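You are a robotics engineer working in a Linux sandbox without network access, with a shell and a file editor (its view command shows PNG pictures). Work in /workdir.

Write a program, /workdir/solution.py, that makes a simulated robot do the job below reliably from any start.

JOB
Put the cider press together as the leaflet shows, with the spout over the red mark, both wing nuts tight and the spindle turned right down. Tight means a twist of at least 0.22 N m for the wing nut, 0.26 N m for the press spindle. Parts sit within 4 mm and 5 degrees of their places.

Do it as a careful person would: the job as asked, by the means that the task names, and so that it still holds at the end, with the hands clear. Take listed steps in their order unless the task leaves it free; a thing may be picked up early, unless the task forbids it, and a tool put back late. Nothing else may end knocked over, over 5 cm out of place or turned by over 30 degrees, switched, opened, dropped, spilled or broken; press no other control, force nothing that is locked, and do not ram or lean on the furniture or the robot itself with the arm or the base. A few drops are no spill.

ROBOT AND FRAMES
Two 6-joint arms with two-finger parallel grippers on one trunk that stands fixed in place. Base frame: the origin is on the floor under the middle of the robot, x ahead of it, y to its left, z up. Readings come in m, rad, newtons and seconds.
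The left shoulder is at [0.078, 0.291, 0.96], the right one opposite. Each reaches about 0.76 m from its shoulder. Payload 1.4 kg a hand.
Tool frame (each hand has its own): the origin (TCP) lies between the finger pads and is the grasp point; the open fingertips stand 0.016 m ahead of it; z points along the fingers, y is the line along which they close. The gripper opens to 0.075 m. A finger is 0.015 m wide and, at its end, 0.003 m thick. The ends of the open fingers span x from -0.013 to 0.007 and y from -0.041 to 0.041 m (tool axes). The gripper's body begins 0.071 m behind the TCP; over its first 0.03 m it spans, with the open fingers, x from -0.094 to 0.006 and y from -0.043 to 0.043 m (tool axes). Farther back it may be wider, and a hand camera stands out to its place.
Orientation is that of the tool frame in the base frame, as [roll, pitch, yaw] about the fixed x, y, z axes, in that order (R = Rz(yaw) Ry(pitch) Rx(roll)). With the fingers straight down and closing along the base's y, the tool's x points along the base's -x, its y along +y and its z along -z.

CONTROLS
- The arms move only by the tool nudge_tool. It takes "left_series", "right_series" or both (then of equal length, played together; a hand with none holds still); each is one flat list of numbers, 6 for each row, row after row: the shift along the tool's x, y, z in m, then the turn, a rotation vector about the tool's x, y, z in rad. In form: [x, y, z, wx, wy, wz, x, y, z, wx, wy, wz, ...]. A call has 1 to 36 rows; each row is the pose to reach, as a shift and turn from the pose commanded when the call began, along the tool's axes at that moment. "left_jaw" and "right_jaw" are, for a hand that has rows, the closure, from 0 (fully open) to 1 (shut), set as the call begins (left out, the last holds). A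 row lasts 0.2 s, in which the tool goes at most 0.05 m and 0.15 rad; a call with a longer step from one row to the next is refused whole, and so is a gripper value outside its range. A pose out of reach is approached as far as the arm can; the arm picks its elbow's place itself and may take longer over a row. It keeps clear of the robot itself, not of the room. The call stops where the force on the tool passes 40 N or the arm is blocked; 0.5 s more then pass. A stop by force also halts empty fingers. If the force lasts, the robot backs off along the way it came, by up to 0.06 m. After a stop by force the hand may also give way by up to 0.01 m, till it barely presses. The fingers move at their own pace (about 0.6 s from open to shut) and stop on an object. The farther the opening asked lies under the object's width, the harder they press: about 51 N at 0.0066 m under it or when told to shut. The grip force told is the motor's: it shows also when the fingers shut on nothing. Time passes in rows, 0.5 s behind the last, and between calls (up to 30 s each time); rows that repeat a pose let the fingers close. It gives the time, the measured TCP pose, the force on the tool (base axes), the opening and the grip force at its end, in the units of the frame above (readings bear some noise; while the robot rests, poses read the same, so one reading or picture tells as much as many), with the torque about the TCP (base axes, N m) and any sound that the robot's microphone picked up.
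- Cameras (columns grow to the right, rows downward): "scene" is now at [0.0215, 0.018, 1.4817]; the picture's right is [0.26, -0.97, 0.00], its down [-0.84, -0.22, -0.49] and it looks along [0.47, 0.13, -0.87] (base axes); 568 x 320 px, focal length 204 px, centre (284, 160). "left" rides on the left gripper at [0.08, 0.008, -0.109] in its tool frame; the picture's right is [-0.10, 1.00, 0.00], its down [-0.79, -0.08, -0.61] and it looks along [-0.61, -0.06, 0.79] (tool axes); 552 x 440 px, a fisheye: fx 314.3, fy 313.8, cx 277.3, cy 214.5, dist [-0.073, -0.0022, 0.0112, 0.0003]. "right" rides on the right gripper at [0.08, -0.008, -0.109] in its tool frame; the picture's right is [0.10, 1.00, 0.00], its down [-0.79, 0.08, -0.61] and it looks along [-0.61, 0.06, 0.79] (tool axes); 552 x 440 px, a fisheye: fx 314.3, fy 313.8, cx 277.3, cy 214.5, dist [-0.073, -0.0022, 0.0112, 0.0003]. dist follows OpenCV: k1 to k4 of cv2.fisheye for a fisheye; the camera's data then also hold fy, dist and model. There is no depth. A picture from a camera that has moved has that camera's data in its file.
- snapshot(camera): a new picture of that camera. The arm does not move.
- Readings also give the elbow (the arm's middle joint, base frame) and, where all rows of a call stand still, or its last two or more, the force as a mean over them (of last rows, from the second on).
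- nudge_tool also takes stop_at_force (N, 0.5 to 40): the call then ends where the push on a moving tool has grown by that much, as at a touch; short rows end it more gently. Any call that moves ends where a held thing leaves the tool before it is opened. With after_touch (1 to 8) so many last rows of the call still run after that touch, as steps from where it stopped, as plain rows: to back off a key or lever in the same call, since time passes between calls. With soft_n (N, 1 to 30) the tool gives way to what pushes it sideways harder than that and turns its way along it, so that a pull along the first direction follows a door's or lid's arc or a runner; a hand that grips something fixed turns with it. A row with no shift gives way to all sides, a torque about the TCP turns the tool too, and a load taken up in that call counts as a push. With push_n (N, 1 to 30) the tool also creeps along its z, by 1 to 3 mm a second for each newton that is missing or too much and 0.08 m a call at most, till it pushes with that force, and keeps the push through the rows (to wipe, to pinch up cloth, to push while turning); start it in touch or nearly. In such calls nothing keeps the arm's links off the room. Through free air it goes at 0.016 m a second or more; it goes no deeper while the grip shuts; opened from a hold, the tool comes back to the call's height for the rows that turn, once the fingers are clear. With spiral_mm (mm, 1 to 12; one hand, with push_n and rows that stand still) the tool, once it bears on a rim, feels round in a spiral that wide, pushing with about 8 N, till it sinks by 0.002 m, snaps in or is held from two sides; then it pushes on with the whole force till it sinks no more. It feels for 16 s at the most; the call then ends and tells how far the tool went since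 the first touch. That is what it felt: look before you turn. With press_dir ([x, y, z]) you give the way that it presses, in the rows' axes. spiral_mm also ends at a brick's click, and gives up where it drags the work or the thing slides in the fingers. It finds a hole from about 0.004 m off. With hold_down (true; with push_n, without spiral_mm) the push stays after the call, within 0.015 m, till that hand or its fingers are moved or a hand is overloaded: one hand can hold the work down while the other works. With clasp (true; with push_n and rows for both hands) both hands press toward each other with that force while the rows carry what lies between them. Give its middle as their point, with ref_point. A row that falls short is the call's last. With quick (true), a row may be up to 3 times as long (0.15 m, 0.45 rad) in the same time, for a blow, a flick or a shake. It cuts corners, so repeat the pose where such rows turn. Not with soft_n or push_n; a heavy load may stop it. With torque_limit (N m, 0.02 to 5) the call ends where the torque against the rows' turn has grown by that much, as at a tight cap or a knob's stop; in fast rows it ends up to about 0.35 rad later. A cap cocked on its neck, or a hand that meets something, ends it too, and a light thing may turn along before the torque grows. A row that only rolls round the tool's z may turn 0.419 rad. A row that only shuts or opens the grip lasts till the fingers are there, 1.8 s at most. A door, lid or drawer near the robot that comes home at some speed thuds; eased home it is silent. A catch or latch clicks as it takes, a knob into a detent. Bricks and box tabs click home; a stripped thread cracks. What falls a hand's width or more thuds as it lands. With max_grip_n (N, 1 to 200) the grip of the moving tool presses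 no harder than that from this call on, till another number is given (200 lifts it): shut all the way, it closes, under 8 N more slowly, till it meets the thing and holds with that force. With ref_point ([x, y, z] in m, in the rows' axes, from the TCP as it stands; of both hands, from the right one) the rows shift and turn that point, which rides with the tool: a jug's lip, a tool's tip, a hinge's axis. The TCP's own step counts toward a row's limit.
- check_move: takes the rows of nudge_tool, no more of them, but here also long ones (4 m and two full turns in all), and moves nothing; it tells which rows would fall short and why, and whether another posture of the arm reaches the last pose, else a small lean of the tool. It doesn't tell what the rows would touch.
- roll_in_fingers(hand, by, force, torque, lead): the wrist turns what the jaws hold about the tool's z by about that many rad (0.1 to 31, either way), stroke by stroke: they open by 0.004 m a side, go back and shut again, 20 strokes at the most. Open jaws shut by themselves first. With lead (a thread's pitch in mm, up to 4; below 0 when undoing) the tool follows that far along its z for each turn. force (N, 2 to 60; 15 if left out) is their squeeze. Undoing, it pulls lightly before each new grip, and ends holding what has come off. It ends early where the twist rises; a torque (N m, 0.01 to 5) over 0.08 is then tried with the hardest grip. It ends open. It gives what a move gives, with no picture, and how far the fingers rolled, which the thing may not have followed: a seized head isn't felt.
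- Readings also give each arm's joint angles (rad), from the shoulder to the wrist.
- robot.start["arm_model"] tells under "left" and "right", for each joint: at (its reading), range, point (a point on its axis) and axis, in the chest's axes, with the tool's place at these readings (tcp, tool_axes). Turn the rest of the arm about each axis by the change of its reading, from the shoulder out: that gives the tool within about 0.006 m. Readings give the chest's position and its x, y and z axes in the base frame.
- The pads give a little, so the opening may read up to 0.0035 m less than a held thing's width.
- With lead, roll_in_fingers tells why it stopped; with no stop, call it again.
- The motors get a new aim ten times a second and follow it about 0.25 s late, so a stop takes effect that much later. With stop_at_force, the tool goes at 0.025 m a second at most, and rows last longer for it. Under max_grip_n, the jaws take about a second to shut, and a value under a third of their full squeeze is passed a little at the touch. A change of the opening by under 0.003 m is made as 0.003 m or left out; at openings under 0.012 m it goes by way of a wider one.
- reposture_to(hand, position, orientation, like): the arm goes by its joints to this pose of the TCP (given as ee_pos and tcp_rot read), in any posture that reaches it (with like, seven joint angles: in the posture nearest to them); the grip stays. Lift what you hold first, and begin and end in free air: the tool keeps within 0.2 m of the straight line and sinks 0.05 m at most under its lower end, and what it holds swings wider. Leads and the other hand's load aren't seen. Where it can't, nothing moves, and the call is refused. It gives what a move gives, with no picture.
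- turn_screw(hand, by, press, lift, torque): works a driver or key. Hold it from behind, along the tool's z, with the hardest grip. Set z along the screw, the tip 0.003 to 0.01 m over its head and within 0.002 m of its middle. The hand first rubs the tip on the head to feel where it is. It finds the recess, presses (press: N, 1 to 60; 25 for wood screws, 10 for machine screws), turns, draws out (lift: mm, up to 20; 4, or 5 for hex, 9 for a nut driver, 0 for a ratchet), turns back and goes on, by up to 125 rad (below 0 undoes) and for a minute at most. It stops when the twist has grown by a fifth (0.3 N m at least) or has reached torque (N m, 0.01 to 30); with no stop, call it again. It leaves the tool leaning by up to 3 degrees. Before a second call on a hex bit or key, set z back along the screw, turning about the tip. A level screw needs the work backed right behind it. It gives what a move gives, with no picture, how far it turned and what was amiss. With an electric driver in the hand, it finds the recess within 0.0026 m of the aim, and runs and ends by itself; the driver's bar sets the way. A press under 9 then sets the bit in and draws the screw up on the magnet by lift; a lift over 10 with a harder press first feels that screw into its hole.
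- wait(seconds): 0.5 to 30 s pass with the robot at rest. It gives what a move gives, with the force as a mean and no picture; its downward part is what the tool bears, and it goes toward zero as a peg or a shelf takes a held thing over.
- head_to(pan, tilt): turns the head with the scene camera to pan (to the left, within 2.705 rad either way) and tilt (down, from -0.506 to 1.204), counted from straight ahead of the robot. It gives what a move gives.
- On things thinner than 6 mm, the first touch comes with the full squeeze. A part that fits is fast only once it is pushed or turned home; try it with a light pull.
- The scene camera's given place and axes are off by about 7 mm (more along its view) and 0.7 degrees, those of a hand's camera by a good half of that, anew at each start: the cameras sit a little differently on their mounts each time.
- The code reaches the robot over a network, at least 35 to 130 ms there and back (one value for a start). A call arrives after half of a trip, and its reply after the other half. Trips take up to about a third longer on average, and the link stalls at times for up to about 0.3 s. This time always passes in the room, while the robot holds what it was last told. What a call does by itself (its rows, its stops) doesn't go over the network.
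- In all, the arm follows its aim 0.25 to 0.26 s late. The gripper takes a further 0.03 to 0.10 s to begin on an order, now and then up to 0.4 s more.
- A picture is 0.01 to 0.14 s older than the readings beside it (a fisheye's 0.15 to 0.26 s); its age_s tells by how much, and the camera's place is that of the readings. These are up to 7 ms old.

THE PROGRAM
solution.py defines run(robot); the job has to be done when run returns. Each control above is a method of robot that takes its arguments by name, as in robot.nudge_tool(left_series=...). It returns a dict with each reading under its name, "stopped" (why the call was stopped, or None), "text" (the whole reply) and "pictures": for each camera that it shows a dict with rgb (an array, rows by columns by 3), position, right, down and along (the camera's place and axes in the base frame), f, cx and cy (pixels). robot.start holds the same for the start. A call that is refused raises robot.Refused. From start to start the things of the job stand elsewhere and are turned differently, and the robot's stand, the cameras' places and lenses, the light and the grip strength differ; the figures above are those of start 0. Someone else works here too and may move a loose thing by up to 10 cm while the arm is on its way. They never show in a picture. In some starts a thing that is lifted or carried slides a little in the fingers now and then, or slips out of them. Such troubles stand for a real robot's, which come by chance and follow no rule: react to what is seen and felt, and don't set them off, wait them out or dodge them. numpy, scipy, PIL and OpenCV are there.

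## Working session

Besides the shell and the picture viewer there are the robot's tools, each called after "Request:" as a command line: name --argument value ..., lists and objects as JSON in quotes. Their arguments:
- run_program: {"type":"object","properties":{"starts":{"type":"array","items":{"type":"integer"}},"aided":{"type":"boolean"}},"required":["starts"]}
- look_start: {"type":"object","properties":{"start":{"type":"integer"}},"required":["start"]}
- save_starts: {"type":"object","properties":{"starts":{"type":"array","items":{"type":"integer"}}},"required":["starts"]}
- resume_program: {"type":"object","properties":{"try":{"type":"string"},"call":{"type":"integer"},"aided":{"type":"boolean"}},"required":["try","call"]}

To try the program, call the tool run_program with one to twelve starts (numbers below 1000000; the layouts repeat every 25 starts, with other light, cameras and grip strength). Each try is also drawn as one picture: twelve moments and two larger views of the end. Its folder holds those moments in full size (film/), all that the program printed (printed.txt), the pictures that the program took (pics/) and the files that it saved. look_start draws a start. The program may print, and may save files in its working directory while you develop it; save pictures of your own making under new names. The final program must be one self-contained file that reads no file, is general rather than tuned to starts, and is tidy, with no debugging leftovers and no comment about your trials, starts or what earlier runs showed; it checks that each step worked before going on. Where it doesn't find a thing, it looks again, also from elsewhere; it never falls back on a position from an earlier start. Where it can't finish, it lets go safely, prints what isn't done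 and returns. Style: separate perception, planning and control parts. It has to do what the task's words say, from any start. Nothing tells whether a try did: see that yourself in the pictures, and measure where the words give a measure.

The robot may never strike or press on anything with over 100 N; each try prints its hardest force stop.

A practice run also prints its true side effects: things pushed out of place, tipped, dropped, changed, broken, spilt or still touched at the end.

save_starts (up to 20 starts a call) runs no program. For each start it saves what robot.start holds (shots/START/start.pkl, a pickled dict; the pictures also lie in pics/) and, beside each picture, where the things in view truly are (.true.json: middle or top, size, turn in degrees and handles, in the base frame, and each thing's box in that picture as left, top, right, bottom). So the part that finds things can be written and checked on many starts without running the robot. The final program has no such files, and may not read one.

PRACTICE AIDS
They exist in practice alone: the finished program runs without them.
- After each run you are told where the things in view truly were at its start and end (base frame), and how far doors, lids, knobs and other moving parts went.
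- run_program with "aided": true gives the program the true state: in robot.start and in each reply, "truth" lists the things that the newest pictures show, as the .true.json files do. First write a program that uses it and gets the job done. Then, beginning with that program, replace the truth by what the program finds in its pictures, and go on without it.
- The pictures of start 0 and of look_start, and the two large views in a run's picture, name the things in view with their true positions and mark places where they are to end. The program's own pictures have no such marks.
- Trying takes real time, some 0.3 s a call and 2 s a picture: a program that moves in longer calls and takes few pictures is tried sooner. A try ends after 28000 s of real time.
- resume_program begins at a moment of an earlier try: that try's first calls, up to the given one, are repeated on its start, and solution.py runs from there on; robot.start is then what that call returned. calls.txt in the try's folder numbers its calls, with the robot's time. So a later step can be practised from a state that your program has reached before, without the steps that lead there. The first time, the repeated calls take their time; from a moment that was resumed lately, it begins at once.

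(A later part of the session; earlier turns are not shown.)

```bash
cd /workdir && cat src/20_perception.py
```

```text
# ======================================================================== perception

WORKPLACE = np.array([(0.14, -0.45), (0.9, 0.66)])      # the corners of the area in which things are looked for
CELL = 0.002


def grid(area, step, z):
    x, y = np.mgrid[area[0, 0]:area[1, 0]:step, area[0, 1]:area[1, 1]:step]
    return np.stack([x, y, np.full_like(x, z)], -1)


class Picture:
    """A camera's picture, with the strength of its edges in each direction."""

    def __init__(self, data):
        self.rgb = np.ascontiguousarray(data["rgb"])
        self.focal = np.array([data["f"], data.get("fy", data["f"])], float)
        self.centre = np.array([data["cx"], data["cy"]], float)
        self.dist = np.asarray(data["dist"], float) if data.get("model") == "fisheye" else None
        axes = np.array([data["right"], data["down"], data["along"]], float).T
        self.given = pose(Rotation.from_matrix(axes).as_matrix(), data["position"])
        image = cv2.GaussianBlur(self.rgb.astype(np.float32), (0, 0), 0.6)
        level = cv2.GaussianBlur(image.mean(2), (0, 0), 6) + 25
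        gx, gy = (cv2.Scharr(image, cv2.CV_32F, *d) / (32 * level[..., None]) for d in ((1, 0), (0, 1)))
        self.sharp = np.dstack([(gx * gx).mean(2), (gx * gy).mean(2), (gy * gy).mean(2)])
        self.soft = 2 * cv2.GaussianBlur(self.sharp, (0, 0), 1.5)
        self.pose, self.maps = self.given, {}
        self.usable = np.zeros(level.shape, bool)
        self.usable[3:-3, 3:-3] = True
        if self.dist is not None:
            v, u = np.indices(level.shape)
            self.usable &= np.hypot(u - self.centre[0], v - self.centre[1]) < 0.93 * self.focal[0]

    def project(self, X):
        """Pixels of points given in the camera's axes."""
        if self.dist is None:
            return X[..., :2] / np.maximum(X[..., 2:], 1e-3) * self.focal + self.centre
        r = np.hypot(X[..., 0], X[..., 1]) + 1e-9
        angle = np.minimum(np.arctan2(r, X[..., 2]), 1.6)
        a2, k = angle * angle, self.dist
        scale = angle * (1 + a2 * (k[0] + a2 * (k[1] + a2 * (k[2] + a2 * k[3])))) / r
        return X[..., :2] * scale[..., None] * self.focal + self.centre

    def rays(self, pixels):
        xy = (np.asarray(pixels, float) - self.centre) / self.focal
        if self.dist is not None:
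            xy = cv2.fisheye.undistortPoints(xy.reshape(-1, 1, 2), np.eye(3), self.dist).reshape(xy.shape)
        return unit(np.concatenate([xy, np.ones_like(xy[..., :1])], -1))

    def leave_out(self, shape, eye_pose, grow):
        """Bars the pixels that a shape covers; eye_pose is the camera's pose in the shape's axes."""
        height, width = self.usable.shape
        v, u = np.mgrid[0:height:2, 0:width:2] + 0.5
        far = apply(eye_pose, self.rays(np.stack([u, v], -1).reshape(-1, 2)))
        covered = shape.hides(eye_pose[:3, 3], far, grow).reshape(u.shape)
        self.usable &= ~covered.repeat(2, 0).repeat(2, 1)[:height, :width]

    def shows(self, pixels):
        u, v = np.rint(pixels[..., 0]).astype(int), np.rint(pixels[..., 1]).astype(int)
        return self.usable[np.clip(v, 0, self.usable.shape[0] - 1), np.clip(u, 0, self.usable.shape[1] - 1)]

    def strength(self, pixels, normal, soft=False):
        """Contrast across the given directions, less that along them."""
        J = cv2.remap(self.soft if soft else self.sharp, pixels.astype(np.float32), None, cv2.INTER_LINEAR)
        nx, ny = normal[..., 0].astype(np.float32), normal[..., 1].astype(np.float32)
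        across = np.maximum(J[..., 0] * nx * nx + 2 * J[..., 1] * nx * ny + J[..., 2] * ny * ny, 0)
        return np.maximum(np.sqrt(across) - 0.7 * np.sqrt(np.maximum(J[..., 0] + J[..., 2] - across, 0)), 0)

    def normals(self, X, tangent):
        pixels = self.project(X)
        along = unit(self.project(X + 1e-4 * tangent) - pixels)
        return pixels, np.stack([-along[..., 1], along[..., 0]], -1)

    def locate(self, X):
        """Pixels of points given in the base frame."""
        return self.project(apply(inv(self.pose), X))

    def tints(self, pixels):
        """The logarithms of red over blue and of red over green."""
        rgb = cv2.remap(self.rgb, pixels.reshape(1, -1, 2).astype(np.float32), None, cv2.INTER_LINEAR) + 4.0
        return np.log(rgb[0, :, :1] / rgb[0, :, :0:-1]).reshape(pixels.shape)

    def painted(self, kind, poses):
        """For each pose, the share of a part's least matching colour that the picture bears out, by the table's grey."""
        table = self.locate(grid(WORKPLACE, 0.02, TABLE))
        grey = np.percentile(self.tints(table[self.shows(table)]), 35, 0) if self.shows(table).sum() > 20 else 0
        shares = []
        for colour, points in PAINT[kind]:
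            pixels = self.locate(apply(poses, points))
            warm, red = np.moveaxis(self.tints(pixels) - grey, -1, 0)
            fits = dict(red=red > 0.4, wood=(warm > 0.22) & (red < 0.5), grey=warm < 0.3)[colour]
            shares.append(np.where(self.shows(pixels), fits, 0.5).mean(1))
        return np.min(shares, 0)

    def covers(self, area):
        """The corners of that part of an area which the picture shows from near enough; None if there is none."""
        X = grid(area, 0.01, TABLE)
        X = X[self.shows(self.locate(X)) & (norm(X - self.pose[:3, 3]) < (0.65 if self.dist is not None else 2))]
        return np.array([X[:, :2].min(0), X[:, :2].max(0)]) if len(X) > 10 else None

    def edge_maps(self, area, height, cell):
        """How clearly, from 0 to 255, the picture shows a level edge at that height: a map for each of eight directions."""
        key = area.tobytes(), height, cell
        if key not in self.maps:
            pixels = self.locate(grid(area, CELL, height)).astype(np.float32)
            dx, dy = np.gradient(pixels, axis=(0, 1))
            shown, self.maps[key] = self.shows(pixels), []
            for angle in np.arange(8, dtype=np.float32) * np.pi / 8:
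                along = np.cos(angle) * dx + np.sin(angle) * dy
                strength = self.strength(pixels, along[..., ::-1] * np.float32([-1, 1]) / (cv2.magnitude(*cv2.split(along))[..., None] + 1e-9))
                clear = np.where(shown, 255 * strength ** 2 / (strength ** 2 + 0.025 ** 2), 50).astype(np.uint8)
                clear = cv2.blur(cv2.dilate(clear, np.ones((cell // 2 * 2 + 1,) * 2)), (2 * cell - 1,) * 2)
                self.maps[key].append(clear[::cell, ::cell].astype(np.uint16))
        return self.maps[key]


class Outline:
    """The edges of a shape that a picture should show when the shape has about the pose M in the camera's axes."""

    def __init__(self, picture, shape, M, others=()):
        self.picture, self.shape = picture, shape
        eye = inv(M)[:3, 3]
        X, tangent = shape.edges(eye)
        seen = picture.shows(picture.project(apply(M, X)))
        X, tangent = X[seen], tangent[seen]
        seen = ~shape.hides(eye, X)
        for other, N in others:
            a, b = apply(M, shape.middle), apply(N, other.middle)
            if norm(unit(a) - unit(b)) < 1.2 * (shape.radius / norm(a) + other.radius / norm(b)):
                seen &= ~other.hides(inv(N)[:3, 3], apply(inv(N) @ M, X), -0.0002)
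        self.X, self.tangent = X[seen], tangent[seen]

    def __len__(self):
        return len(self.X)

    def match(self, M, reach):
        """For each sample: its pixel and normal, the offset of the likeliest edge within reach, and its weight."""
        pixels, normal = self.picture.normals(apply(M, self.X), self.tangent @ M[:3, :3].T)
        steps = np.arange(-reach - 0.5, reach + 0.51, 0.5)
        profile = self.picture.strength(pixels[:, None] + steps[:, None] * normal[:, None], normal[:, None])
        inner = profile[:, 1:-1]
        clear = ((inner > profile[:, :-2]) & (inner >= profile[:, 2:])) * inner ** 2 / (inner ** 2 + 0.02 ** 2)
        k = (clear * inner ** 0.25 * np.exp(-0.5 * (steps[1:-1] / (0.6 * reach)) ** 2)).argmax(1)
        i = np.arange(len(k))
        a, b, c = profile[i, k], profile[i, k + 1], profile[i, k + 2]
        offset = steps[k + 1] + 0.25 * (a - c) / np.minimum(a - 2 * b + c, -1e-9)
        return pixels, normal, np.where(clear[i, k] > 0, offset, 0), clear[i, k]

    def support(self, M):
        """The share of the outline that lies on edges of the picture."""
        if len(self) < 8:
            return 0.0
        _, _, offset, weight = self.match(M, 1.5)
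        return float((weight * np.exp(-0.5 * (offset / 0.7) ** 2)).mean())

    def normal_equations(self, M, reach):
        """Information matrix and vector for a twist of the shape in its own axes."""
        pixels, normal, offset, weight = self.match(M, reach)
        nudged = self.picture.project(apply(M, self.X[None] + 1e-5 * np.eye(3)[:, None]))
        slope = ((nudged - pixels) * normal).sum(-1).T / 1e-5
        J = np.hstack([slope, np.cross(self.X, slope)])
        weight = weight / (1 + (offset / (0.4 * reach)) ** 2) ** 2 / 1.2 ** 2
        H, g = J.T @ (J * weight[:, None]), J.T @ (weight * offset)
        view = apply(M, self.shape.middle) @ M[:3, :3]
        bias = np.diag([(0.0006 * norm(view)) ** 2] * 3 + [(0.0008 * norm(view) / self.shape.radius) ** 2] * 3)
        bias[:3, :3] += np.outer(view, view) * (0.0008 * norm(view) / self.shape.radius) ** 2
        about = adjoint(pose(p=self.shape.middle))
        damping = np.linalg.inv(np.eye(6) + H @ about @ bias @ about.T)
        return damping @ H, damping @ g

    def refine(self, M, covariance, reaches=(4, 3, 2, 1.5)):
        """The pose near M that fits the picture best, moving only as the covariance allows."""
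        root, moved = matrix_root(covariance), np.zeros(6)
        for reach in reaches if len(self) >= 8 else ():
            H, g = self.normal_equations(M @ from_twist(root @ moved), reach)
            moved += np.linalg.solve(np.eye(6) + root.T @ H @ root, root.T @ g - moved)
        return M @ from_twist(root @ moved)


def search_twists(picture, X, tangent, M, covariance, keep=4, draws=3000):
    """Tries random twists of edge samples that have the pose M; returns the few that meet the most edges."""
    thin = max(1, len(X) // 120)
    X, tangent = X[::thin], tangent[::thin]
    _, normal = picture.normals(apply(M, X), tangent @ M[:3, :3].T)
    rng, root = np.random.default_rng(0), matrix_root(covariance)

    def score(draws, soft):
        pixels = picture.project(apply(M @ from_twist(draws @ root.T), X))
        strength = picture.strength(pixels, normal[None], soft) * picture.shows(pixels)
        return (strength / (strength + 0.03)).mean(1) - 0.003 * (draws ** 2).sum(1)

    tried = 1.2 * rng.standard_normal((draws, 6)) * np.minimum(np.arange(draws) / 100, 1)[:, None]
    best = tried[np.argsort(-score(tried, True))[:3 * keep]]
    for scale, soft in ((0.25, True), (0.1, False)):
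        near = best[:, None] + scale * rng.standard_normal((80, 6)) * (np.arange(80) > 0)[:, None]
        scores = score(near.reshape(-1, 6), soft).reshape(len(best), -1)
        best = near[np.arange(len(best)), scores.argmax(1)][np.argsort(-scores.max(1))]
    return best[:keep] @ root.T


def sweep(picture, shape, lie, area, count=150):
    """Lays the upper edges of a shape over every place and yaw in an area. Returns the best poses and their scores."""
    cell, above = int(shape.radius / CELL / 35) + 1, apply(inv(lie), 10 * EZ)
    X, tangent = shape.edges(above)
    X, tangent, seen = apply(lie, X), tangent @ lie[:3, :3].T, ~shape.hides(above, X)
    X, tangent = (v[seen & (np.abs(tangent[:, 2]) < 0.5)] for v in (X, tangent))
    few = np.unique((X / max(shape.radius / 10, CELL)).round(), axis=0, return_index=True)[1][:250]
    X, heading, step, margin = X[few], np.arctan2(tangent[few, 1], tangent[few, 0]), cell * CELL, 36
    area = area + margin * step * np.array([[-1], [1]])
    maps = [picture.edge_maps(area, TABLE + 2 * CELL * round(z / (2 * CELL)), cell) for z in X[:, 2]]
    rows, columns = np.array(maps[0][0].shape) - 2 * margin
    best, yaws = np.zeros((2, rows, columns), np.uint16)
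    for yaw in range(0, 360, 5):
        cells = (apply(turn(EZ, yaw * DEG), X)[:, :2] / step).round().astype(int) + margin
        total = np.zeros_like(best)
        for (i, j), level, direction in zip(cells, maps, ((heading / DEG + yaw) / 22.5).round().astype(int) % 8):
            total += level[direction][i:i + rows, j:j + columns]
        yaws[total > best], best = yaw, np.maximum(total, best)
    peaks = np.argwhere(best >= cv2.dilate(best, np.ones((7, 7))))
    peaks = tuple(peaks[np.argsort(-1.0 * best[tuple(peaks.T)])[:count]].T)
    x, y = area[0][:, None] + (np.array(peaks) + margin) * step
    return upright(x, y, TABLE, yaws[peaks] * DEG) @ lie, best[peaks] / 255 / len(X)


def pixel_spread(picture, X, M, covariance):
    """How far, in pixels, the points may lie from where they are expected."""
    X = X[::max(1, len(X) // 20)]
    moved = picture.project(apply(M @ from_twist(matrix_root(covariance).T), X)) - picture.project(apply(M, X))
    return float(np.sqrt((moved ** 2).sum((0, 2)).mean()))


def find_mount(side, nominal, pictures):
    """Where the hand's camera truly sits on the gripper, from pictures of the open fingers."""
    M = inv(nominal)
    shape = finger_outline(side, nominal[:3, 3])
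    outlines = [Outline(picture, shape, M) for picture in pictures]
    view = nominal[:3, 2]
    loose = np.diag([0.003 ** 2] * 3 + [0.0] * 3)
    loose[:3, :3] += 0.005 ** 2 * np.outer(view, view)
    fits = []
    for outline in outlines:
        for twist in search_twists(outline.picture, outline.X, outline.tangent, M, loose, keep=3):
            fits.append(outline.refine(M @ from_twist(twist), loose))
    M = max(fits, key=lambda fit: sum(outline.support(fit) for outline in outlines))
    for reach in (2, 1.5, 1.5):
        H, g = map(sum, zip(*(outline.normal_equations(M, reach) for outline in outlines)))
        M = M @ pose(p=np.linalg.solve(H[:3, :3] + np.eye(3), g[:3]))
    return inv(M)


class Body:
    """A thing on the table or in a hand. While a hand holds it, its pose is given in that tool's axes."""

    def __init__(self, kind, block):
        self.kind, self.shape, self.block = kind, SHAPES[kind], block
        self.pose, self.hand, self.width = None, None, None     # the width is the one between the fingers
        self.support = None         # how well the last picture bore the pose out; None if it didn't show the thing
        self.fitted = kind == "frame"   # whether it is part of the press by now
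        self.sure, self.misses = False, 0   # whether it has been found from two places, and how often that failed
        self.may_be_tipped = kind == "spindle"

    @property
    def fallen(self):
        """Whether the thing, which lies at rest, has to be set upright before it can be fitted."""
        return tipped(self.pose) and self.kind != "spindle"

    @property
    def level_axes(self):
        """The base frame's axes at the middle of the thing, which lies at rest."""
< truncated lines 272-344 >
... @ body.level_axes if axes is None else axes)
        self.covariance[body.block, body.block] += A @ np.diag(np.square(spread)) @ A.T

    def take(self, body, side, grasp):
        """The fingers have shut on the body, and so have centred and squared it between them."""
        miss = to_twist(inv(self.tool(side)) @ body.pose @ grasp.pose) * [1, 0, 1, 0, 1, 0]
        self.put(body, from_twist(miss) @ inv(grasp.pose), [0.0003] * 3 + [0.008] * 3)
        body.hand, body.width, body.fitted, body.may_be_tipped = side, grasp.width, False, True
        self.slide(body, 0.001, 0.03)

    def slide(self, body, distance, angle):
        """Allows for a held body's sliding along the pads. A thin wall can also cock between them."""
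        cocking = angle if body.kind in VESSELS else 0.1 * angle
        self.loosen(body, [distance, 0.1 * distance, distance, cocking, angle, cocking], inv(body.pose) @ shift(z=0.008))

    def shake(self, body, lateral, yaw):
        """Allows for a level shift of the body; the parts of the press shift together."""
        slope = np.zeros((len(self.covariance), 6))
        for other in self.known():
            if other is body or (other.fitted and body.fitted):
                slope[other.block] = adjoint(inv(other.pose) @ body.level_axes)
        self.covariance += slope @ np.diag(resting(lateral, yaw, 0, 0) ** 2) @ slope.T

    def jostle(self, lateral):
        """Allows for a shift of the press, and for one that large of each part that lies loose in it."""
        self.shake(self["frame"], 0.0007, 0.007)
        for body in self.known():
            if body.fitted and body.kind in STACK:
                self.loosen(body, resting(lateral, 0.5 * lateral / body.shape.radius + 0.005 * (body.kind == "block"), 0, 0))

    def arm_moved(self, side, q, opening):
        """Takes new readings. Joints that have turned may have taken up their slack the other way."""
        if side in self.joints:
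            kept = np.exp(-np.abs(q - self.joints[side]) / 0.02)
            slack = np.arange(len(self.covariance))[self.blocks[side]][Kinematics.SLACK]
            self.arms[side].faults[Kinematics.SLACK] *= kept
            self.covariance[slack] *= kept[:, None]
            self.covariance[:, slack] *= kept
            self.covariance[slack, slack] += (1 - kept ** 2) * Kinematics.FAULT_SPREAD[Kinematics.SLACK] ** 2
        self.joints[side], self.openings[side] = q, opening

    def camera(self, name, picture):
        """The camera's pose, and how its twist depends on the filter's state."""
        slope = np.zeros((6, len(self.covariance)))
        if name == "scene":
            slope[:, self.blocks[name]] = np.eye(6)
            return picture.given @ self.head_fault, slope
        arm = self.arms[name]
        trials = arm.faults + 1e-6 * np.eye(len(arm.faults) + 1, len(arm.faults), -1)
        poses = arm.true_chain(self.joints[name], trials)[-1] @ self.mounts[name]
        slope[:, self.blocks[name]] = to_twist(inv(poses[0]) @ poses[1:]).T / 1e-6
        return poses[0], slope

    def expected(self, name, picture):
        """For each known body: its pose in the camera's axes, and how its twist depends on the filter's state."""
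        C, camera_slope = self.camera(name, picture)
        result = {}
        for body in self.known():
            M = inv(self.mounts[name]) @ body.pose if body.hand == name else inv(C) @ self.place_of(body)
            slope = -adjoint(inv(M)) @ camera_slope * (body.hand != name)
            slope[:, body.block] += np.eye(6)
            result[body] = M, slope
        return result

    def _correct(self, step):
        for side, arm in self.arms.items():
            arm.faults = arm.faults + step[self.blocks[side]]
        self.head_fault = self.head_fault @ from_twist(step[self.blocks["scene"]])
        for body in self.known():
            body.pose = body.pose @ from_twist(step[body.block])

    def _outline(self, picture, body, M, expected):
        others = [(other.shape, N) for other, (N, _) in expected.items() if other is not body]
        return Outline(picture, body.shape, M, others)

    def _best_fit(self, picture, body, expected):
        """The body's best pose in the picture within what the filter allows, with its outline and support."""
        M, slope = expected[body]
        covariance = slope @ self.covariance @ slope.T
        outline = self._outline(picture, body, M, expected)
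        if len(outline) < 20:
            return M, outline, None
        spread = pixel_spread(picture, outline.X, M, covariance)
        twists = [np.zeros(6)]
        if spread > 1.2:
            draws = int(np.clip(150 * spread ** 2, 500, 12000))
            twists += list(search_twists(picture, outline.X, outline.tangent, M, covariance, draws=draws))
        fits = [outline.refine(M @ from_twist(twist), covariance, (3, 2, 1.5)) for twist in twists]
        M = max(fits, key=outline.support)
        if spread > 3:
            outline = self._outline(picture, body, M, expected)
        M = outline.refine(M, covariance, (2, 1.5, 1.5))
        return M, outline, outline.support(M)

    def try_fit(self, name, picture, body):
        """The outline and the support of the body's best pose in the picture; nothing is learnt from it."""
        _, outline, support = self._best_fit(picture, body, self.expected(name, picture))
        return outline, support or 0.0

    def calibrated(self, name, picture):
        """Whether it is known well enough where the camera looks."""
        slope = self.camera(name, picture)[1][3:]
        return np.trace(slope @ self.covariance @ slope.T) < 0.025 ** 2

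    def snapshot(self):
        return (self.covariance.copy(), self.head_fault, [arm.faults for arm in self.arms.values()],
                [(body.pose, body.support) for body in self.bodies])

    def return_to(self, snapshot):
        self.covariance, self.head_fault, faults, states = snapshot
        for arm, arm_faults in zip(self.arms.values(), faults):
            arm.faults = arm_faults
        for body, state in zip(self.bodies, states):
            body.pose, body.support = state

    def doubt(self, name, picture, body, spread=None):
        """Allows for a larger shift of the body, or for one of this spread, if the picture fits clearly better so."""
        expected, kept = self.expected(name, picture), self.covariance.copy()
        near = self._best_fit(picture, body, expected)[2]
        if spread is not None:
            self.loosen(body, spread)
        elif body.hand:
            self.slide(body, 0.004, 0.12)
        else:
            self.shake(body, 0.005, 0.002 / body.shape.radius + 0.02)
        wide = self._best_fit(picture, body, expected)[2]
        lead = dict(pad=0.15, spindle=0.15, nut=0.1).get(body.kind, 0.02) if body.hand else 0.07
        if near is None or wide is None or wide < max(near + lead, self.AGREES):
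            self.covariance = kept

    def choose(self, name, picture, body, poses, spread, base=None):
        """Starts the body anew from whichever of the poses the picture bears out best; the first has the benefit of doubt."""
        supports = []
        for T in poses:
            self.put(body, T, spread, base)
            supports.append(self.try_fit(name, picture, body)[1] + 0.04 * (not supports))
        self.put(body, poses[np.argmax(supports)], spread, base)

    def learn(self, name, picture, doubted=(), only=None):
        """Fits the known things to a picture one by one, best known and largest first, and learns from each fit."""
        for body in doubted:
            self.doubt(name, picture, body)
        expected = self.expected(name, picture)

        def rank(body):
            M, slope = expected[body]
            own = np.sqrt(np.trace(self.covariance[body.block, body.block][:3, :3]))
            return (own + 0.003) * norm(apply(M, body.shape.middle)) / body.shape.radius + (body.kind == "leaflet")

        for body in only or sorted(expected, key=rank):
            body.support = None
            M, slope = expected[body]
            small = body.shape.radius < 0.03 * norm(apply(M, body.shape.middle))
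            if small or body.hand not in (None, name) or (body.kind == "platform" and name != "scene"):
                continue
            fit, outline, body.support = self._best_fit(picture, body, expected)
            if body.support is None or body.support < self.AGREES:
                continue
            H, g = outline.normal_equations(fit, 1.5)
            spread = self.covariance @ slope.T
            gain = spread @ np.linalg.inv(np.eye(6) + H @ slope @ spread)
            self._correct(gain @ (g + H @ to_twist(inv(M) @ fit)))
            self.covariance -= gain @ H @ spread.T
            self.covariance = (self.covariance + self.covariance.T) / 2
            expected = self.expected(name, picture)
        picture.pose = self.camera(name, picture)[0]

    def observe(self, name, picture, doubted=()):
        """Learns from a picture. If it fits badly, and clearly better when less is taken for known, that fit is kept."""
        before = self.snapshot()
        self.learn(name, picture, doubted)
        seen = {body: body.support for body in self.known() if body.support is not None}
        if name in self.arms and seen and (min(seen.values()) < self.AGREES or sum(seen.values()) < 0.55 * len(seen)):
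            first = self.snapshot()
            self.return_to(before)
            self.covariance[self.blocks[name], self.blocks[name]] += np.diag((0.3 * Kinematics.FAULT_SPREAD) ** 2)
            for body in seen:
                self.loosen(body, resting(0.002, 0.0015 / body.shape.radius, 0, 0) * (not body.hand))
            self.learn(name, picture, doubted)
            if sum((body.support or 0) - support - 0.03 for body, support in seen.items()) < 0.3:
                self.return_to(first)
                picture.pose = self.camera(name, picture)[0]


class Finder:
    """Finds the things whose places aren't known."""

    def __init__(self, world):
        self.world = world
        self.riders = {}        # the fitted parts of a frame that is being looked for, with their poses on it

    def forget(self, body):
        if body.kind == "frame" and body.pose is not None:
            self.riders = {other: inv(body.pose) @ other.pose for other in self.world.known() if other.fitted}
            for other in self.riders:
                other.pose = None
        body.pose, body.sure, body.misses, body.fitted = None, False, 0, body.kind == "frame"

    def guess(self, body, T):
        """Starts the body from a rough pose. An upright spindle may stand higher, in its rest."""
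        height = 0.004 if body.kind == "spindle" and not tipped(T) else 0.0003
        self.world.lay(body, T, resting(0.002 + 0.015 * body.shape.radius, min(0.15, 0.008 / body.shape.radius), height, 0.002))
        for other, ride in self.riders.items() if body.kind == "frame" else ():
            if other is not body:
                self.world.put(other, T @ ride, resting(0.001, 0.03), body)

    def view(self, picture, body, poses):
        """For each pose: whether the picture would show the body well, clear of the known things, and their overlap."""
        X, eye = apply(poses, body.shape.bulk).reshape(-1, 3), picture.pose[:3, 3]
        hidden, inside, overlap = np.zeros((3, len(X)), bool)
        for other in self.world.known():
            if other is not body and not (other.fitted and body.fitted):
                local, e = (apply(inv(self.world.place_of(other)), v) for v in (X, eye))
                hidden |= other.shape.hides(e, local)
                inside |= other.shape.distance(local) < -0.002 - 0.02 * ((body.kind, other.kind) == ("spindle", "rest"))
                overlap |= other.shape.hides(e, 2 * local - e, 0.004) & (other.kind != "rest")
        shown, hidden, inside, overlap = (v.reshape(len(poses), len(body.shape.bulk)).mean(1) for v in (
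            picture.shows(picture.locate(X)), hidden, inside, overlap))
        size = picture.focal[0] * body.shape.radius / norm(poses[:, :3, 3] - eye)
        return (shown > 0.8) & (hidden < 0.4) & (inside < 0.1) & (size > 13.5), overlap

    def detect(self, name, picture, body, area):
        """Starts the body from the pose in which the picture shows it clearly, if there is one in the area."""
        lies = lies_of(body.kind)[:None if body.may_be_tipped else 1]
        poses, scores = map(np.concatenate, zip(*(sweep(picture, body.shape, lie, area) for lie in lies)))
        turns = dict(frame=2, pan=4).get(body.kind, 1)
        poses = (poses[np.argsort(-scores), None] @ turn(EZ, np.arange(turns) * 2 * np.pi / turns)).reshape(-1, 4, 4)
        poses = poses[picture.painted(body.kind, poses) > 0.45]
        good, overlap = self.view(picture, body, poses)
        best, most = None, 0
        for i in sorted(np.flatnonzero(good), key=lambda i: overlap[i] > 0.5)[:8]:
            self.guess(body, poses[i])
            outline, support = self.world.try_fit(name, picture, body)
            merit = support - 0.25 * overlap[i] * (body.shape.radius < 0.06)
            if merit > CLEARLY[body.kind] and (merit - 0.3) * np.sqrt(len(outline)) > most:
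                best, most = poses[i], (merit - 0.3) * np.sqrt(len(outline))
        self.forget(body)
        if best is not None:
            self.guess(body, best)
            self.world.learn(name, picture, only=[body])
        return best is not None

    def confirm(self, name, picture, body):
        """Finds the body afresh. If it is where it was seen before, it is sure; if it stays unseen, it is given up."""
        world, middle = self.world, apply(body.pose, body.shape.middle)
        before, kept, misses = body.pose, world.snapshot(), body.misses + picture.shows(picture.locate(middle))
        area = picture.covers(middle[:2] + np.array([[-0.03], [0.03]]))
        if area is not None and self.view(picture, body, before[None])[0][0]:
            self.forget(body)
            found = self.detect(name, picture, body, area)
            if found and body.shape.apart(inv(before) @ body.pose) > 0.01:
                return
            world.return_to(kept)
            body.sure, misses = found, misses + 2
        body.misses = misses
        if misses > 4 and not body.sure:
            self.forget(body)

    def search(self, name, picture):
        """Learns from the known things in a picture, checks the unsure ones, and looks for the missing ones."""
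        world = self.world
        world.observe(name, picture)
        area = picture.covers(WORKPLACE)
        for body in world.bodies if area is not None and world.calibrated(name, picture) else ():
            if body.pose is not None and not body.sure and name != "scene":
                self.confirm(name, picture, body)
            if body.pose is None and not body.sure:
                body.sure = self.detect(name, picture, body, area) and body.kind == "leaflet"
```

```bash
cd /workdir && sed -n 270,346p src/20_perception.py
```

```text
    def level_axes(self):
        """The base frame's axes at the middle of the thing, which lies at rest."""
        return pose(p=apply(self.pose, self.shape.middle))


def resting(lateral, yaw, height=0.0001, tilt=0.001):
    """The spread of the pose of a thing that stands on something."""
    return np.array([lateral, lateral, height, tilt, tilt, yaw])


class World:
    """One Kalman filter over the faults of the arms and of the head camera, and the poses of all things."""

    KINDS = ("frame", "leaflet", "pan", "basket", "beam", "rest", "board", "board", "block", "spindle", "pad", "nut", "nut",
             "platform")
    AGREES = 0.33

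    def __init__(self):
        self.arms = {side: Kinematics(side) for side in ("left", "right")}
        self.mounts, self.joints, self.openings = {}, {}, {}
        self.head_fault, self.ground = np.eye(4), np.zeros((0, 2))
        n = len(Kinematics.FAULT_SPREAD)
        self.blocks = {"left": slice(0, n), "right": slice(n, 2 * n), "scene": slice(2 * n, 2 * n + 6)}
        self.bodies = [Body(kind, slice(2 * n + 6 * i, 2 * n + 6 * i + 6)) for i, kind in enumerate(self.KINDS, 1)]
        self.covariance = np.diag(np.r_[Kinematics.FAULT_SPREAD, Kinematics.FAULT_SPREAD, 0.005, 0.005, 0.01,
                                        [0.01] * 3, np.zeros(6 * len(self.bodies))] ** 2)
        self["platform"].pose, self["platform"].sure = np.eye(4), True

    def all(self, kind):
        return [body for body in self.bodies if body.kind == kind]

    def __getitem__(self, kind):
        return self.all(kind)[0]

    def parts(self):
        return [body for kind in ORDER for body in self.all(kind)]

    def known(self):
        return [body for body in self.bodies if body.pose is not None]

    def tool(self, side):
        return self.arms[side].true_chain(self.joints[side])[-1]

    def load(self, side):
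        return next((body for body in self.bodies if body.hand == side), None)

    def table(self):
        """The part of the table that is surely there, as half planes: what lies between the things on it."""
        points = np.vstack([self.ground] + [apply(body.pose, body.shape.bulk)[:, :2] for body in self.known()
                                            if not body.hand and body.kind != "platform"])
        hull = ConvexHull(points)
        self.ground = points[hull.vertices]
        return hull.equations

    def place_of(self, body):
        return self.tool(body.hand) @ body.pose if body.hand else body.pose

    def put(self, body, T, spread=np.zeros(6), base=None):
        """Forgets what was known of the body's pose and starts again from this one, which may hang on another body's."""
        body.pose, body.hand = T, None
        self.covariance[body.block] = self.covariance[:, body.block] = 0
        if base:
            A = adjoint(inv(T) @ base.pose)
            self.covariance[body.block] = A @ self.covariance[base.block]
            self.covariance[:, body.block] = self.covariance[:, base.block] @ A.T
        self.loosen(body, spread)

    def lay(self, body, T, spread, base=None):
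        """Puts the body at rest. If it lies tipped, it may also have rolled."""
        self.put(body, T, spread, base)
        self.loosen(body, np.array([0, 0, 0, 0.02, 0, 0.15]) * tipped(T), np.eye(4))

    def loosen(self, body, spread, axes=None):
        """Adds to the spread of the body's pose: in level axes, or in others that are given in the body's own."""
        A = adjoint(inv(body.pose) @ body.level_axes if axes is None else axes)
        self.covariance[body.block, body.block] += A @ np.diag(np.square(spread)) @ A.T
```

```bash
cd /workdir && cat src/50_job.py
```

```text
# ======================================================================== the job

NEAR_HANDS = np.array([(0.43, -0.03), (0.3, 0.48)])     # the middle and the half axes of the area that is searched first
WAY_IN = dict(board=(0.0095, 0.006), spindle=(0.006, 0.001))            # how far a part is tried in, and has to go in
STRAIGHTENED = dict(board=["basket"], block=["basket", "board"], beam=["block"], spindle=["block"])     # before which step


class Assembly:
    """The steps of the job, each checked by the cameras before the next begins."""

    SNUG, TIGHT = 0.17, 0.4         # the twists, in N m, at which quick and slow strokes end

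    def __init__(self, robot):
        self.robot, self.world = robot, World()
        self.hands = {side: Hand(robot, self.world, side) for side in self.world.arms}
        self.finder, self.planner = Finder(self.world), Planner(self.world)
        self.busy, self.grasp = "left", None

    # ---- getting about and looking

    def go(self, hand, T, opening=None):
        """Takes a free way to the pose. Fingers that are still beside a thing get clear before they open or close."""
        if opening is not None and self.planner.hemmed(hand.side, opening):
            self.go(hand, hand.arm.overhead(*hand.tool[:2, 3], HIGH))
        q, margin = hand.arm.joints(T)
        if margin < 0:
            raise Trouble(f"a pose is out of the {hand.side} arm's reach")
        route = Route(self.planner, hand.side, q, hand.opening if opening is None else opening)
        path = route.find()
        hand.travel(path, min(2.5 * route.berth, 0.025 if route.load else 0.04), opening)

    def park(self, hand):
        T = hand.arm.overhead(0.22, 0.5 * hand.arm.sign, HIGH)
        if gap(hand.tool, T)[0] > 0.05:
            self.go(hand, T, OPEN)

    def use(self, side):
        """The hand of that side, with the other one out of its way."""
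        for hand in self.hands.values():
            if hand.side != side:
                self.park(hand)
        self.busy = side
        return self.hands[side]

    def picture(self, hand):
        picture = hand.look()
        picture.leave_out(gripper_shape(hand.opening), self.world.mounts[hand.side], 0.0015)
        return picture

    def look(self, hand, *expected, picture=None):
        """Learns from a picture, and makes sure that the things are about where they are expected."""
        self.world.observe(hand.side, picture or self.picture(hand), expected)
        for body in expected:
            witnesses = [other for other in self.world.known() if other is body or (body.kind == "frame" and other.fitted)]
            if body.support is not None and max(other.support or 0 for other in witnesses) < World.AGREES:
                raise Trouble(f"the {body.kind} isn't where it should be", body)

    # ---- finding the things

    def get_ready(self):
        """Takes both hands out of the head camera's view, and finds the tall things with it."""
        for hand in self.hands.values():
            x, y, z = hand.tool[:3, 3]
            hand.travel(np.linspace(hand.joints, hand.arm.joints(hand.arm.overhead(x, y, max(z, 1.04)))[0], 20), opening=OPEN)
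        for hand in self.hands.values():
            first = hand.look()
            self.park(hand)
            hand.learn_mount([first, hand.look()])
        for pan, tilt in ((0.15, 1.0), (0.0, 0.9), (0.35, 1.15), (-0.15, 1.1)):
            self.robot.head_to(pan=pan, tilt=tilt)
            self.robot.wait(seconds=0.5)
            self.finder.search("scene", Picture(self.robot.snapshot(camera="scene")["pictures"]["scene"]))
            if self.world["frame"].pose is not None and self.world["leaflet"].pose is not None:
                return
        raise Trouble("the frame and the leaflet aren't both to be seen")

    def survey(self, around, reach, first=()):
        """Looks from one place after another, first with the hands named, until each thing is found from two places."""
        spots = grid(WORKPLACE, 0.03, TABLE + 0.015).reshape(-1, 3)
        hope, taken = 0.01 + np.exp(-norm((spots[:, :2] - around[:2]) / reach) ** 4), []
        for count in range(24):
            unsure = [body for body in self.world.bodies if not body.sure]
            if count >= len(first) and not unsure:
                return
            sides = first[count:count + 1] or list(self.hands)
            aims = {body: (not body.sure) + 0.05 * bool(first[count:]) for body in self.world.known()[:-1]}
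            if first[count:] and first[count] not in first[:count]:
                aims[self.world["frame"]] = 10
            X = np.vstack([spots] + [apply(body.pose, body.shape.marks) for body in aims])
            weights = np.concatenate([hope / hope.sum() * sum(body.pose is None for body in unsure)]
                                     + [np.full(len(body.shape.marks), aim / len(body.shape.marks)) for body, aim in aims.items()])
            worth, side, T = max(self.planner.viewpoint(side, self.hands[side].field, X, weights * (1 + 0.4 * (side == self.busy)),
                                                        taken, 1.0 if first[count:] else 0.88) for side in sides)
            if T is None:
                break
            hand = self.use(side)
            self.go(hand, T, OPEN)
            picture = self.picture(hand)
            self.finder.search(side, picture)
            taken.append(picture.pose[:3, 3])
            hope *= 1 - 0.9 * self.planner.sight(hand.field, picture.pose[None], spots, hidden=True)[0]
        raise Trouble("not found: " + ", ".join(body.kind for body in self.world.bodies if not body.sure), tries=4)

    # ---- taking and placing

    def reach_for(self, hand, body, grasp, approach, least_ease):
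        """Takes the open hand to the body; approach(share) is its pose with that share of the way in still to go."""
        self.go(hand, approach(1), grasp.opening)
        self.world.shake(body, 0.001, 0.02)
        self.look(hand, body)
        if self.planner.rate(hand.side, approach(np.array([0, 0.5]))[None], grasp.opening, [body], least_ease)[0] == np.inf:
            raise Trouble(f"the {body.kind} calls for another grasp")
        self.grasp = grasp
        hand.glide(approach(0.5))
        hand.glide(approach(0), 0.008, 0.002)
        self.look(hand, body)
        if gap(hand.tool, approach(0))[0] > 0.0015:
            hand.glide(approach(0), tolerance=0.0015)

    def pinch(self, hand, body, grasp, play=0.0035):
        hand.grip(0)
        if abs(hand.opening - grasp.width + 0.001) > play:
            raise Trouble(f"the fingers didn't get the {body.kind}", body)

    def release(self, hand, *ways):
        """Opens the fingers as far as they were before the pinch, and draws them back by one of these shifts."""
        grasp, self.grasp = self.grasp, None
        hand.grip(grasp.opening)
        hand.back_off(*ways)

    def pick(self, hand, body, grasp):
        rise = seats(self.world, body)[1] + HOVER if body.fitted else LIFT
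        self.reach_for(hand, body, grasp, lambda share: body.pose @ grasp.pose @ shift(z=-BACK * share), 0.3)
        self.pinch(hand, body, grasp)
        self.world.take(body, hand.side, grasp)
        hand.glide(shift(z=rise) @ hand.tool, 0.008)
        self.look(hand, body)

    def catch(self, hand, body, grasp):
        """Comes down on the body from straight above, and pinches it in a loose grasp."""
        planned = body.pose @ grasp.pose

        def approach(share):
            return shift(z=LIFT * share) @ pose(planned[:3, :3], (body.pose @ grasp.pose)[:3, 3])

        self.reach_for(hand, body, grasp, approach, 0.0)
        self.pinch(hand, body, grasp, 0.0035 + 0.15 * grasp.width)

    def haul(self, body, haul):
        """Takes the body a short way over the table, as it lies."""
        hand = self.use(haul.side)
        self.catch(hand, body, haul.grasp)
        before, axes = hand.tool, body.level_axes
        hand.follow(np.vstack([between(A, B, np.arange(1, 5) / 4) for A, B in itertools.pairwise(haul.way @ before)]), 0.01)
        move = level_move(axes, hand.tool @ inv(before) @ axes)
        hand.relax()
        self.release(hand, LIFT * EZ)
        self.world.lay(body, move @ body.pose, resting(0.002, 0.05))
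        self.look(hand, body)

    def shift_home(self, hand, body):
        """Slides a pinched part of the stack, with what lies on it, till a picture shows it in its seat."""
        riders = [other for other in self.world.parts() if other.fitted and other.kind in STACK[STACK.index(body.kind) + 1:]]
        for _ in range(3):
            move = level_move(body.pose, nearest_seat(self.world, body, CREEP / 2))
            hand.glide(move @ hand.tool, 0.005, 0.001)
            for other in [body] + riders:
                self.world.put(other, move @ other.pose, resting(0.002, 0.04), self.world["frame"])
            self.look(hand, body)
            if not self.strays(body, 0.0013):
                break

    def bring(self, hand, body, goal, tolerance):
        hand.glide(goal @ inv(body.pose), 0.005, tolerance, body.pose[:3, 3])

    def line_up(self, hand, body, goal, height, aside=np.zeros(3)):
        """Holds the body that far above its goal, until a picture shows that it is lined up."""
        for _ in range(5):
            self.bring(hand, body, pose(p=aside + height * EZ) @ goal(), 0.001)
            self.look(hand, body)
            if norm((self.world.place_of(body) - goal())[:2, 3] - aside[:2]) < 0.0009:
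                break

    def enters(self, hand, body, goal, entry, aside):
        """Lowers the body a little into its way in, a board also past the other one, and tells whether it went."""
        depth, least = WAY_IN.get(body.kind, (0.006, 0.0025))
        mouth = pose(p=aside + entry * EZ) @ goal()
        hand.slide(shift(z=-depth) @ mouth @ inv(body.pose), 0.003)
        self.world.slide(body, 0.0005, 0.02)
        self.look(hand, body)
        return (apply(mouth, body.shape.bulk) - apply(self.world.place_of(body), body.shape.bulk))[:, 2].min() > least

    def centred(self, hand, body, goal, tolerance):
        """Shifts a nut that bears on its rod toward the axis, and tells whether a picture shows it that near."""
        for tries_left in (2, 1, 0):
            self.world.slide(body, 0.0003, 0.01)
            self.look(hand, body)
            miss = (self.world.place_of(body) - goal())[:3, 3] * [1, 1, 0]
            if norm(miss) < 0.0014 or norm(miss) > 0.006 or not tries_left:
                return norm(miss) < tolerance
            hand.send([pose(p=-0.8 * miss) @ hand.aim] * 2)

    def start_screw(self, hand, body, goal):
        """Presses the screw on its thread, gives it a first turn and lets go, unless it is a nut that is off its rod."""
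        hand.slide(shift(z=-0.003) @ goal() @ inv(body.pose), 0.005)
        if body.kind == "nut" and not self.centred(hand, body, goal, 0.002):
            return False
        run = self.planner.runs(hand.side, body, held_as(body, self.grasp), plumb(self.world.place_of(body)), np.pi)[0][0]
        turned = self.twist(hand, body, run, 0.025, self.SNUG, 0.0025)[0] if run > STEP else 0.0
        if body.kind == "nut" and not self.centred(hand, body, goal, 0.003):
            return False
        self.world.put(body, goal() @ screwed(body.kind, turned), resting(0.0006, 0.1, 0.0015, 0.005), self.world["frame"])
        body.fitted = True
        self.release(hand, -BACK * hand.tool[:3, 2])
        self.world.jostle(0.0007)
        return True

    def set_down(self, hand, body, goal):
        """Lowers the body the rest of the way into its seat, and lets go."""
        if body.kind in ("pan", "basket", "board"):
            self.line_up(hand, body, goal, 0.002)
        hand.slide(shift(z=-0.0015) @ goal() @ inv(body.pose), 0.005)
        self.let_go(hand, body, goal(), self.world["frame"])
        return True

    def seat(self, hand, body):
        """Brings the held body into the press. Tells whether the hand gets it there as it holds it."""
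        frame, finish = self.world["frame"], self.start_screw if body.kind in THREADS else self.set_down
        for attempt in range(4):
            poses, entry = seats(self.world, body)
            index = self.planner.best_place(body, self.grasp, poses, entry + HOVER)
            if index is None:
                break

            def goal():
                return seats(self.world, body)[0][index]

            self.go(hand, shift(z=entry + HOVER) @ goal() @ inv(body.pose))
            self.world.slide(body, 0.0005, 0.015)
            self.look(hand, body, frame)
            aside = 0.0008 * bool(attempt) * apply(turn(EZ, 2.1 * attempt), EX)
            self.line_up(hand, body, goal, entry + 0.003, aside)
            if (entry < 0.004 or self.enters(hand, body, goal, entry, aside)) and finish(hand, body, goal):
                return True
            hand.glide(shift(z=HOVER) @ hand.tool, 0.005)
            self.world.jostle(0.001)
            self.look(hand, body, frame)
        return False

    def set_aside(self, hand, body, spot=None):
        """Lays the held body on the table, at the given spot if the hand gets it there."""
        if spot is None or self.planner.best_place(body, self.grasp, spot[None], LIFT) is None:
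            spots = self.planner.free_spots(body, 300)
            index = self.planner.best_place(body, self.grasp, spots, LIFT)
            if index is None:
                raise Trouble(f"no place to put the {body.kind} down")
            spot = spots[index]
        self.go(hand, shift(z=LIFT) @ spot @ inv(body.pose))
        self.look(hand, body)
        hand.glide(shift(z=0.004) @ spot @ inv(body.pose), 0.008)
        hand.slide(shift(z=-0.0015) @ spot @ inv(body.pose), 0.005)
        self.let_go(hand, body, spot)

    def let_go(self, hand, body, rest, base=None):
        """Lets go of the body, and looks whether it has come to rest as it should or lies askew."""
        world, left = self.world, self.world.place_of(body)
        world.put(body, left)
        hand.relax()
        self.release(hand, -BACK * hand.tool[:3, 2])
        world.jostle(0.0007 if base else 0.0)
        picture = self.picture(hand)
        world.lay(body, shift(*(left - rest)[:2, 3]) @ rest, resting(0.0015, 0.03, 0.0005, 0.005), base)
        world.doubt(hand.side, picture, body, [0.003, 0.003, 0.003, 0.1, 0.1, 0.05])
        for other in world.parts() if base else ():
            if other.fitted and other.kind in STACK:
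                world.doubt(hand.side, picture, other, resting(0.002, 0.002 / other.shape.radius))
        body.fitted = base is not None
        self.look(hand, *([base] if base else []), body, picture=picture)

    def strays(self, body, distance, angle=0.058):
        """Whether the body lies farther than that from its seat, or too high, tilted or turned."""
        miss = to_twist(inv(nearest_seat(self.world, body)) @ body.pose)
        return norm(miss[:2]) > distance or miss[2] > max(distance, 0.002) or max(norm(miss[3:5]), abs(miss[5])) > angle

    def sits(self, body):
        """Whether the body was seen in its seat."""
        return (body.support or 0) >= World.AGREES and not self.strays(body, 0.0022)

    def carry(self, body):
        """One move of the body: into the press if it can be had so, or else to a spot from which it can."""
        fallen = body.fallen
        move = self.planner.righting(body) if fallen else self.planner.transfer(body)
        if move is None:
            haul = None if body.fitted else self.planner.haul(body, (1.0, 0.6, 0.25))
            if haul is None:
                raise Trouble(f"no hand gets at the {body.kind}", body)
            return self.haul(body, haul)
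        hand = self.use(move.side)
        self.pick(hand, body, move.grasp)
        if not (move.final and self.seat(hand, body)):
            self.set_aside(hand, body, None if move.final else move.goal)
        body.sure = not fallen

    # ---- screws

    def twist(self, hand, body, angle, speed, limit, push=0.0):
        """Turns the pinched screw clockwise. Returns by how much, and whether the twist reached the limit."""
        axis, before = plumb(self.world.place_of(body)), hand.tool
        share = np.linspace(0, 1, 25)[1:]
        way = shift(z=-push * np.minimum(8 * share, 1)) @ axis @ screwed(body.kind, share * angle) @ inv(axis) @ before
        within_reach = np.cumprod(hand.arm.joints(way)[1] > 0.003).sum()
        stopped = hand.follow(way[:max(within_reach, 1)], speed, torque_limit=limit)
        return angle / 2 + wrap(-yaw_of(hand.tool @ inv(before)) - angle / 2), "torque grew" in (stopped or "")

    def see_screw(self, hand, body):
        """Looks at a screw on its thread. If it isn't seen as expected, all its heights and turns are tried."""
        picture, frame = self.picture(hand), self.world["frame"]
        self.look(hand, frame, picture=picture)
        if body.support is not None and body.support < World.AGREES + 0.1:
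            likely, home = nearest_seat(self.world, body), TABLE + THREADS[body.kind].home
            poses = [upright(*likely[:2, 3], z, yaw_of(likely) + angle)
                     for z in np.arange(likely[2, 3], home - 0.002, -0.003) for angle in np.arange(10) * np.pi / 10]
            self.world.choose(hand.side, picture, body, poses, resting(0.0006, 0.1, 0.0012, 0.005), frame)
            self.look(hand, body, picture=picture)

    def stroke(self, body, most, speed, limit, push):
        """Pinches the screw, turns it as far as the arm or the limit lets, and lets go."""
        side, grasp, run = self.planner.stroke(body, most, self.busy)
        hand = self.use(side)
        self.go(hand, shift(z=CLEAR) @ plumb(body.pose) @ grasp.pose, grasp.opening)
        self.see_screw(hand, body)
        self.grasp = grasp
        hand.glide(plumb(body.pose) @ grasp.pose, 0.008, 0.0012)
        self.pinch(hand, body, grasp)
        turned, firm = self.twist(hand, body, run - 0.03, speed, limit, push)
        held = abs(hand.opening - grasp.width + 0.001) < 0.0035
        self.release(hand, CLEAR * EZ)
        after = plumb(body.pose) @ screwed(body.kind, turned)
        after[:2, 3] = nearest_seat(self.world, body)[:2, 3]
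        self.world.put(body, after, resting(0.0004, 0.06 if held else 0.3, 0.0008, 0.004), self.world["frame"])
        self.world.jostle(0.00005)
        return turned, firm and held

    def screw_down(self, body):
        """Turns the screw till it is home and holds against the full twist. Tells whether it does."""
        thread, total, snug = THREADS[body.kind], 0.0, False
        most = 2 * np.pi * (3 + (body.pose[2, 3] - TABLE - thread.home) / thread.pitch)
        for _ in range(80):
            if snug:
                turned, firm = self.stroke(body, 0.9, 0.008, self.TIGHT, 0.0)
            else:
                turned, firm = self.stroke(body, 3.4, 0.035, self.SNUG, 0.0025 if total < 7 else 0.0005)
            total += turned
            if snug and firm and body.pose[2, 3] - TABLE < thread.home + 0.003:
                return True
            snug = firm
            if total > most and not firm:
                return False
        raise Trouble(f"the {body.kind} doesn't get tight")

    # ---- the whole

    def free_hands(self):
        """Puts down what a hand holds, or else draws the hand away from what it was at."""
        hand = self.hands[self.busy]
        if self.world.load(hand.side):
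            self.set_aside(hand, self.world.load(hand.side))
        elif self.grasp:
            self.release(hand, -BACK * hand.tool[:3, 2], LIFT * EZ)

    def recover(self):
        """Frees the hands, and finds what is lost."""
        self.free_hands()
        lost = [body for body in self.world.known() if not body.sure]
        if lost:
            around = lost[0].pose[:3, 3]
            for body in lost:
                self.finder.forget(body)
            self.survey(around, 0.13)
        elif not all(body.sure for body in self.world.bodies):
            self.survey(*NEAR_HANDS)

    def keep_at(self, task, body, patience):
        """Takes the task up again after each trouble, till it is done. A part in the press is given up at the third miss."""
        self.planner.shunned, missed, tries = [], [], 0
        while tries < patience:
            try:
                self.recover()
                if task(body):
                    return
                tries += 1
            except Trouble as trouble:
                print(f"Trying again: {trouble}.")
                tries += trouble.tries
                self.planner.shunned.append(self.hands[self.busy].tool)
                missed += [lost for lost in trouble.lost if lost.fitted]
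                for lost in trouble.lost:
                    lost.sure = lost.fitted and lost.kind != "frame" and missed.count(lost) < 3
        raise Trouble(f"the {body.kind} didn't get into its place")

    def fit(self, body):
        """Tells whether the part is in its seat; a screw is first turned tight. If it isn't, it is carried one move on."""
        if body.fitted and (self.screw_down(body) if body.kind in THREADS else self.sits(body)):
            return True
        self.carry(body)
        return False

    def fetch(self, body):
        """Hauls a later part nearer, if a hand gets at it now."""
        haul = self.planner.haul(body, (1.0, 0.6))
        if haul:
            self.haul(body, haul)
        return True

    def straighten(self, body):
        """Shifts a part of the stack back into its seat, if it has been moved and a hand gets at it."""
        handle = body.fitted and self.strays(body, 0.0023 if body.kind == "block" else 0.003) and self.planner.handle(body)
        if handle:
            hand = self.use(handle[0])
            self.catch(hand, body, handle[1])
            self.shift_home(hand, body)
            hand.relax()
            self.release(hand, LIFT * EZ)
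            self.world.jostle(0.001)
            self.look(hand, body)
        return not (handle and self.strays(body, 0.003))

    def withdraw(self):
        for step in [self.free_hands] + [functools.partial(self.park, hand) for hand in self.hands.values()]:
            try:
                step()
            except Trouble as trouble:
                print(f"While withdrawing: {trouble}.")

    def prepare(self, body, barred):
        """Before a part's turn, fetches later ones that would be barred, and straightens those that it will rest on."""
        chores = [(self.fetch, other) for other in barred] + [
            (self.straighten, other) for other in self.world.parts() if other.fitted and other.kind in STRAIGHTENED.get(body.kind, ())]
        for chore, other in chores:
            with contextlib.suppress(Trouble):
                self.keep_at(chore, other, 5)

    def build(self):
        steps = self.world.parts()
        try:
            self.get_ready()
            with contextlib.suppress(Trouble):
                self.survey(*NEAR_HANDS, ["right"] * 3 + ["left"] * 3)
            self.recover()
            self.world.table()
            barred = steps[1:]
            while steps:
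                barred = [body for body in barred if body is not steps[0] and self.planner.barred(body)]
                self.prepare(steps[0], barred)
                self.keep_at(self.fit, steps[0], 16)
                steps.pop(0)
            astray = [body.kind for body in self.world.parts() if body.kind in STACK and self.strays(body, 0.004, 5 * DEG)]
            print(f"Not done: out of its seat by now: {', '.join(astray)}." if astray else
                  "The press is put together, and both nuts and the spindle are tight.")
        except Trouble as trouble:
            print(f"Giving up: {trouble}. Not done: {', '.join(body.kind for body in steps)}.")
        self.withdraw()


def run(robot):
    Assembly(robot).build()
```

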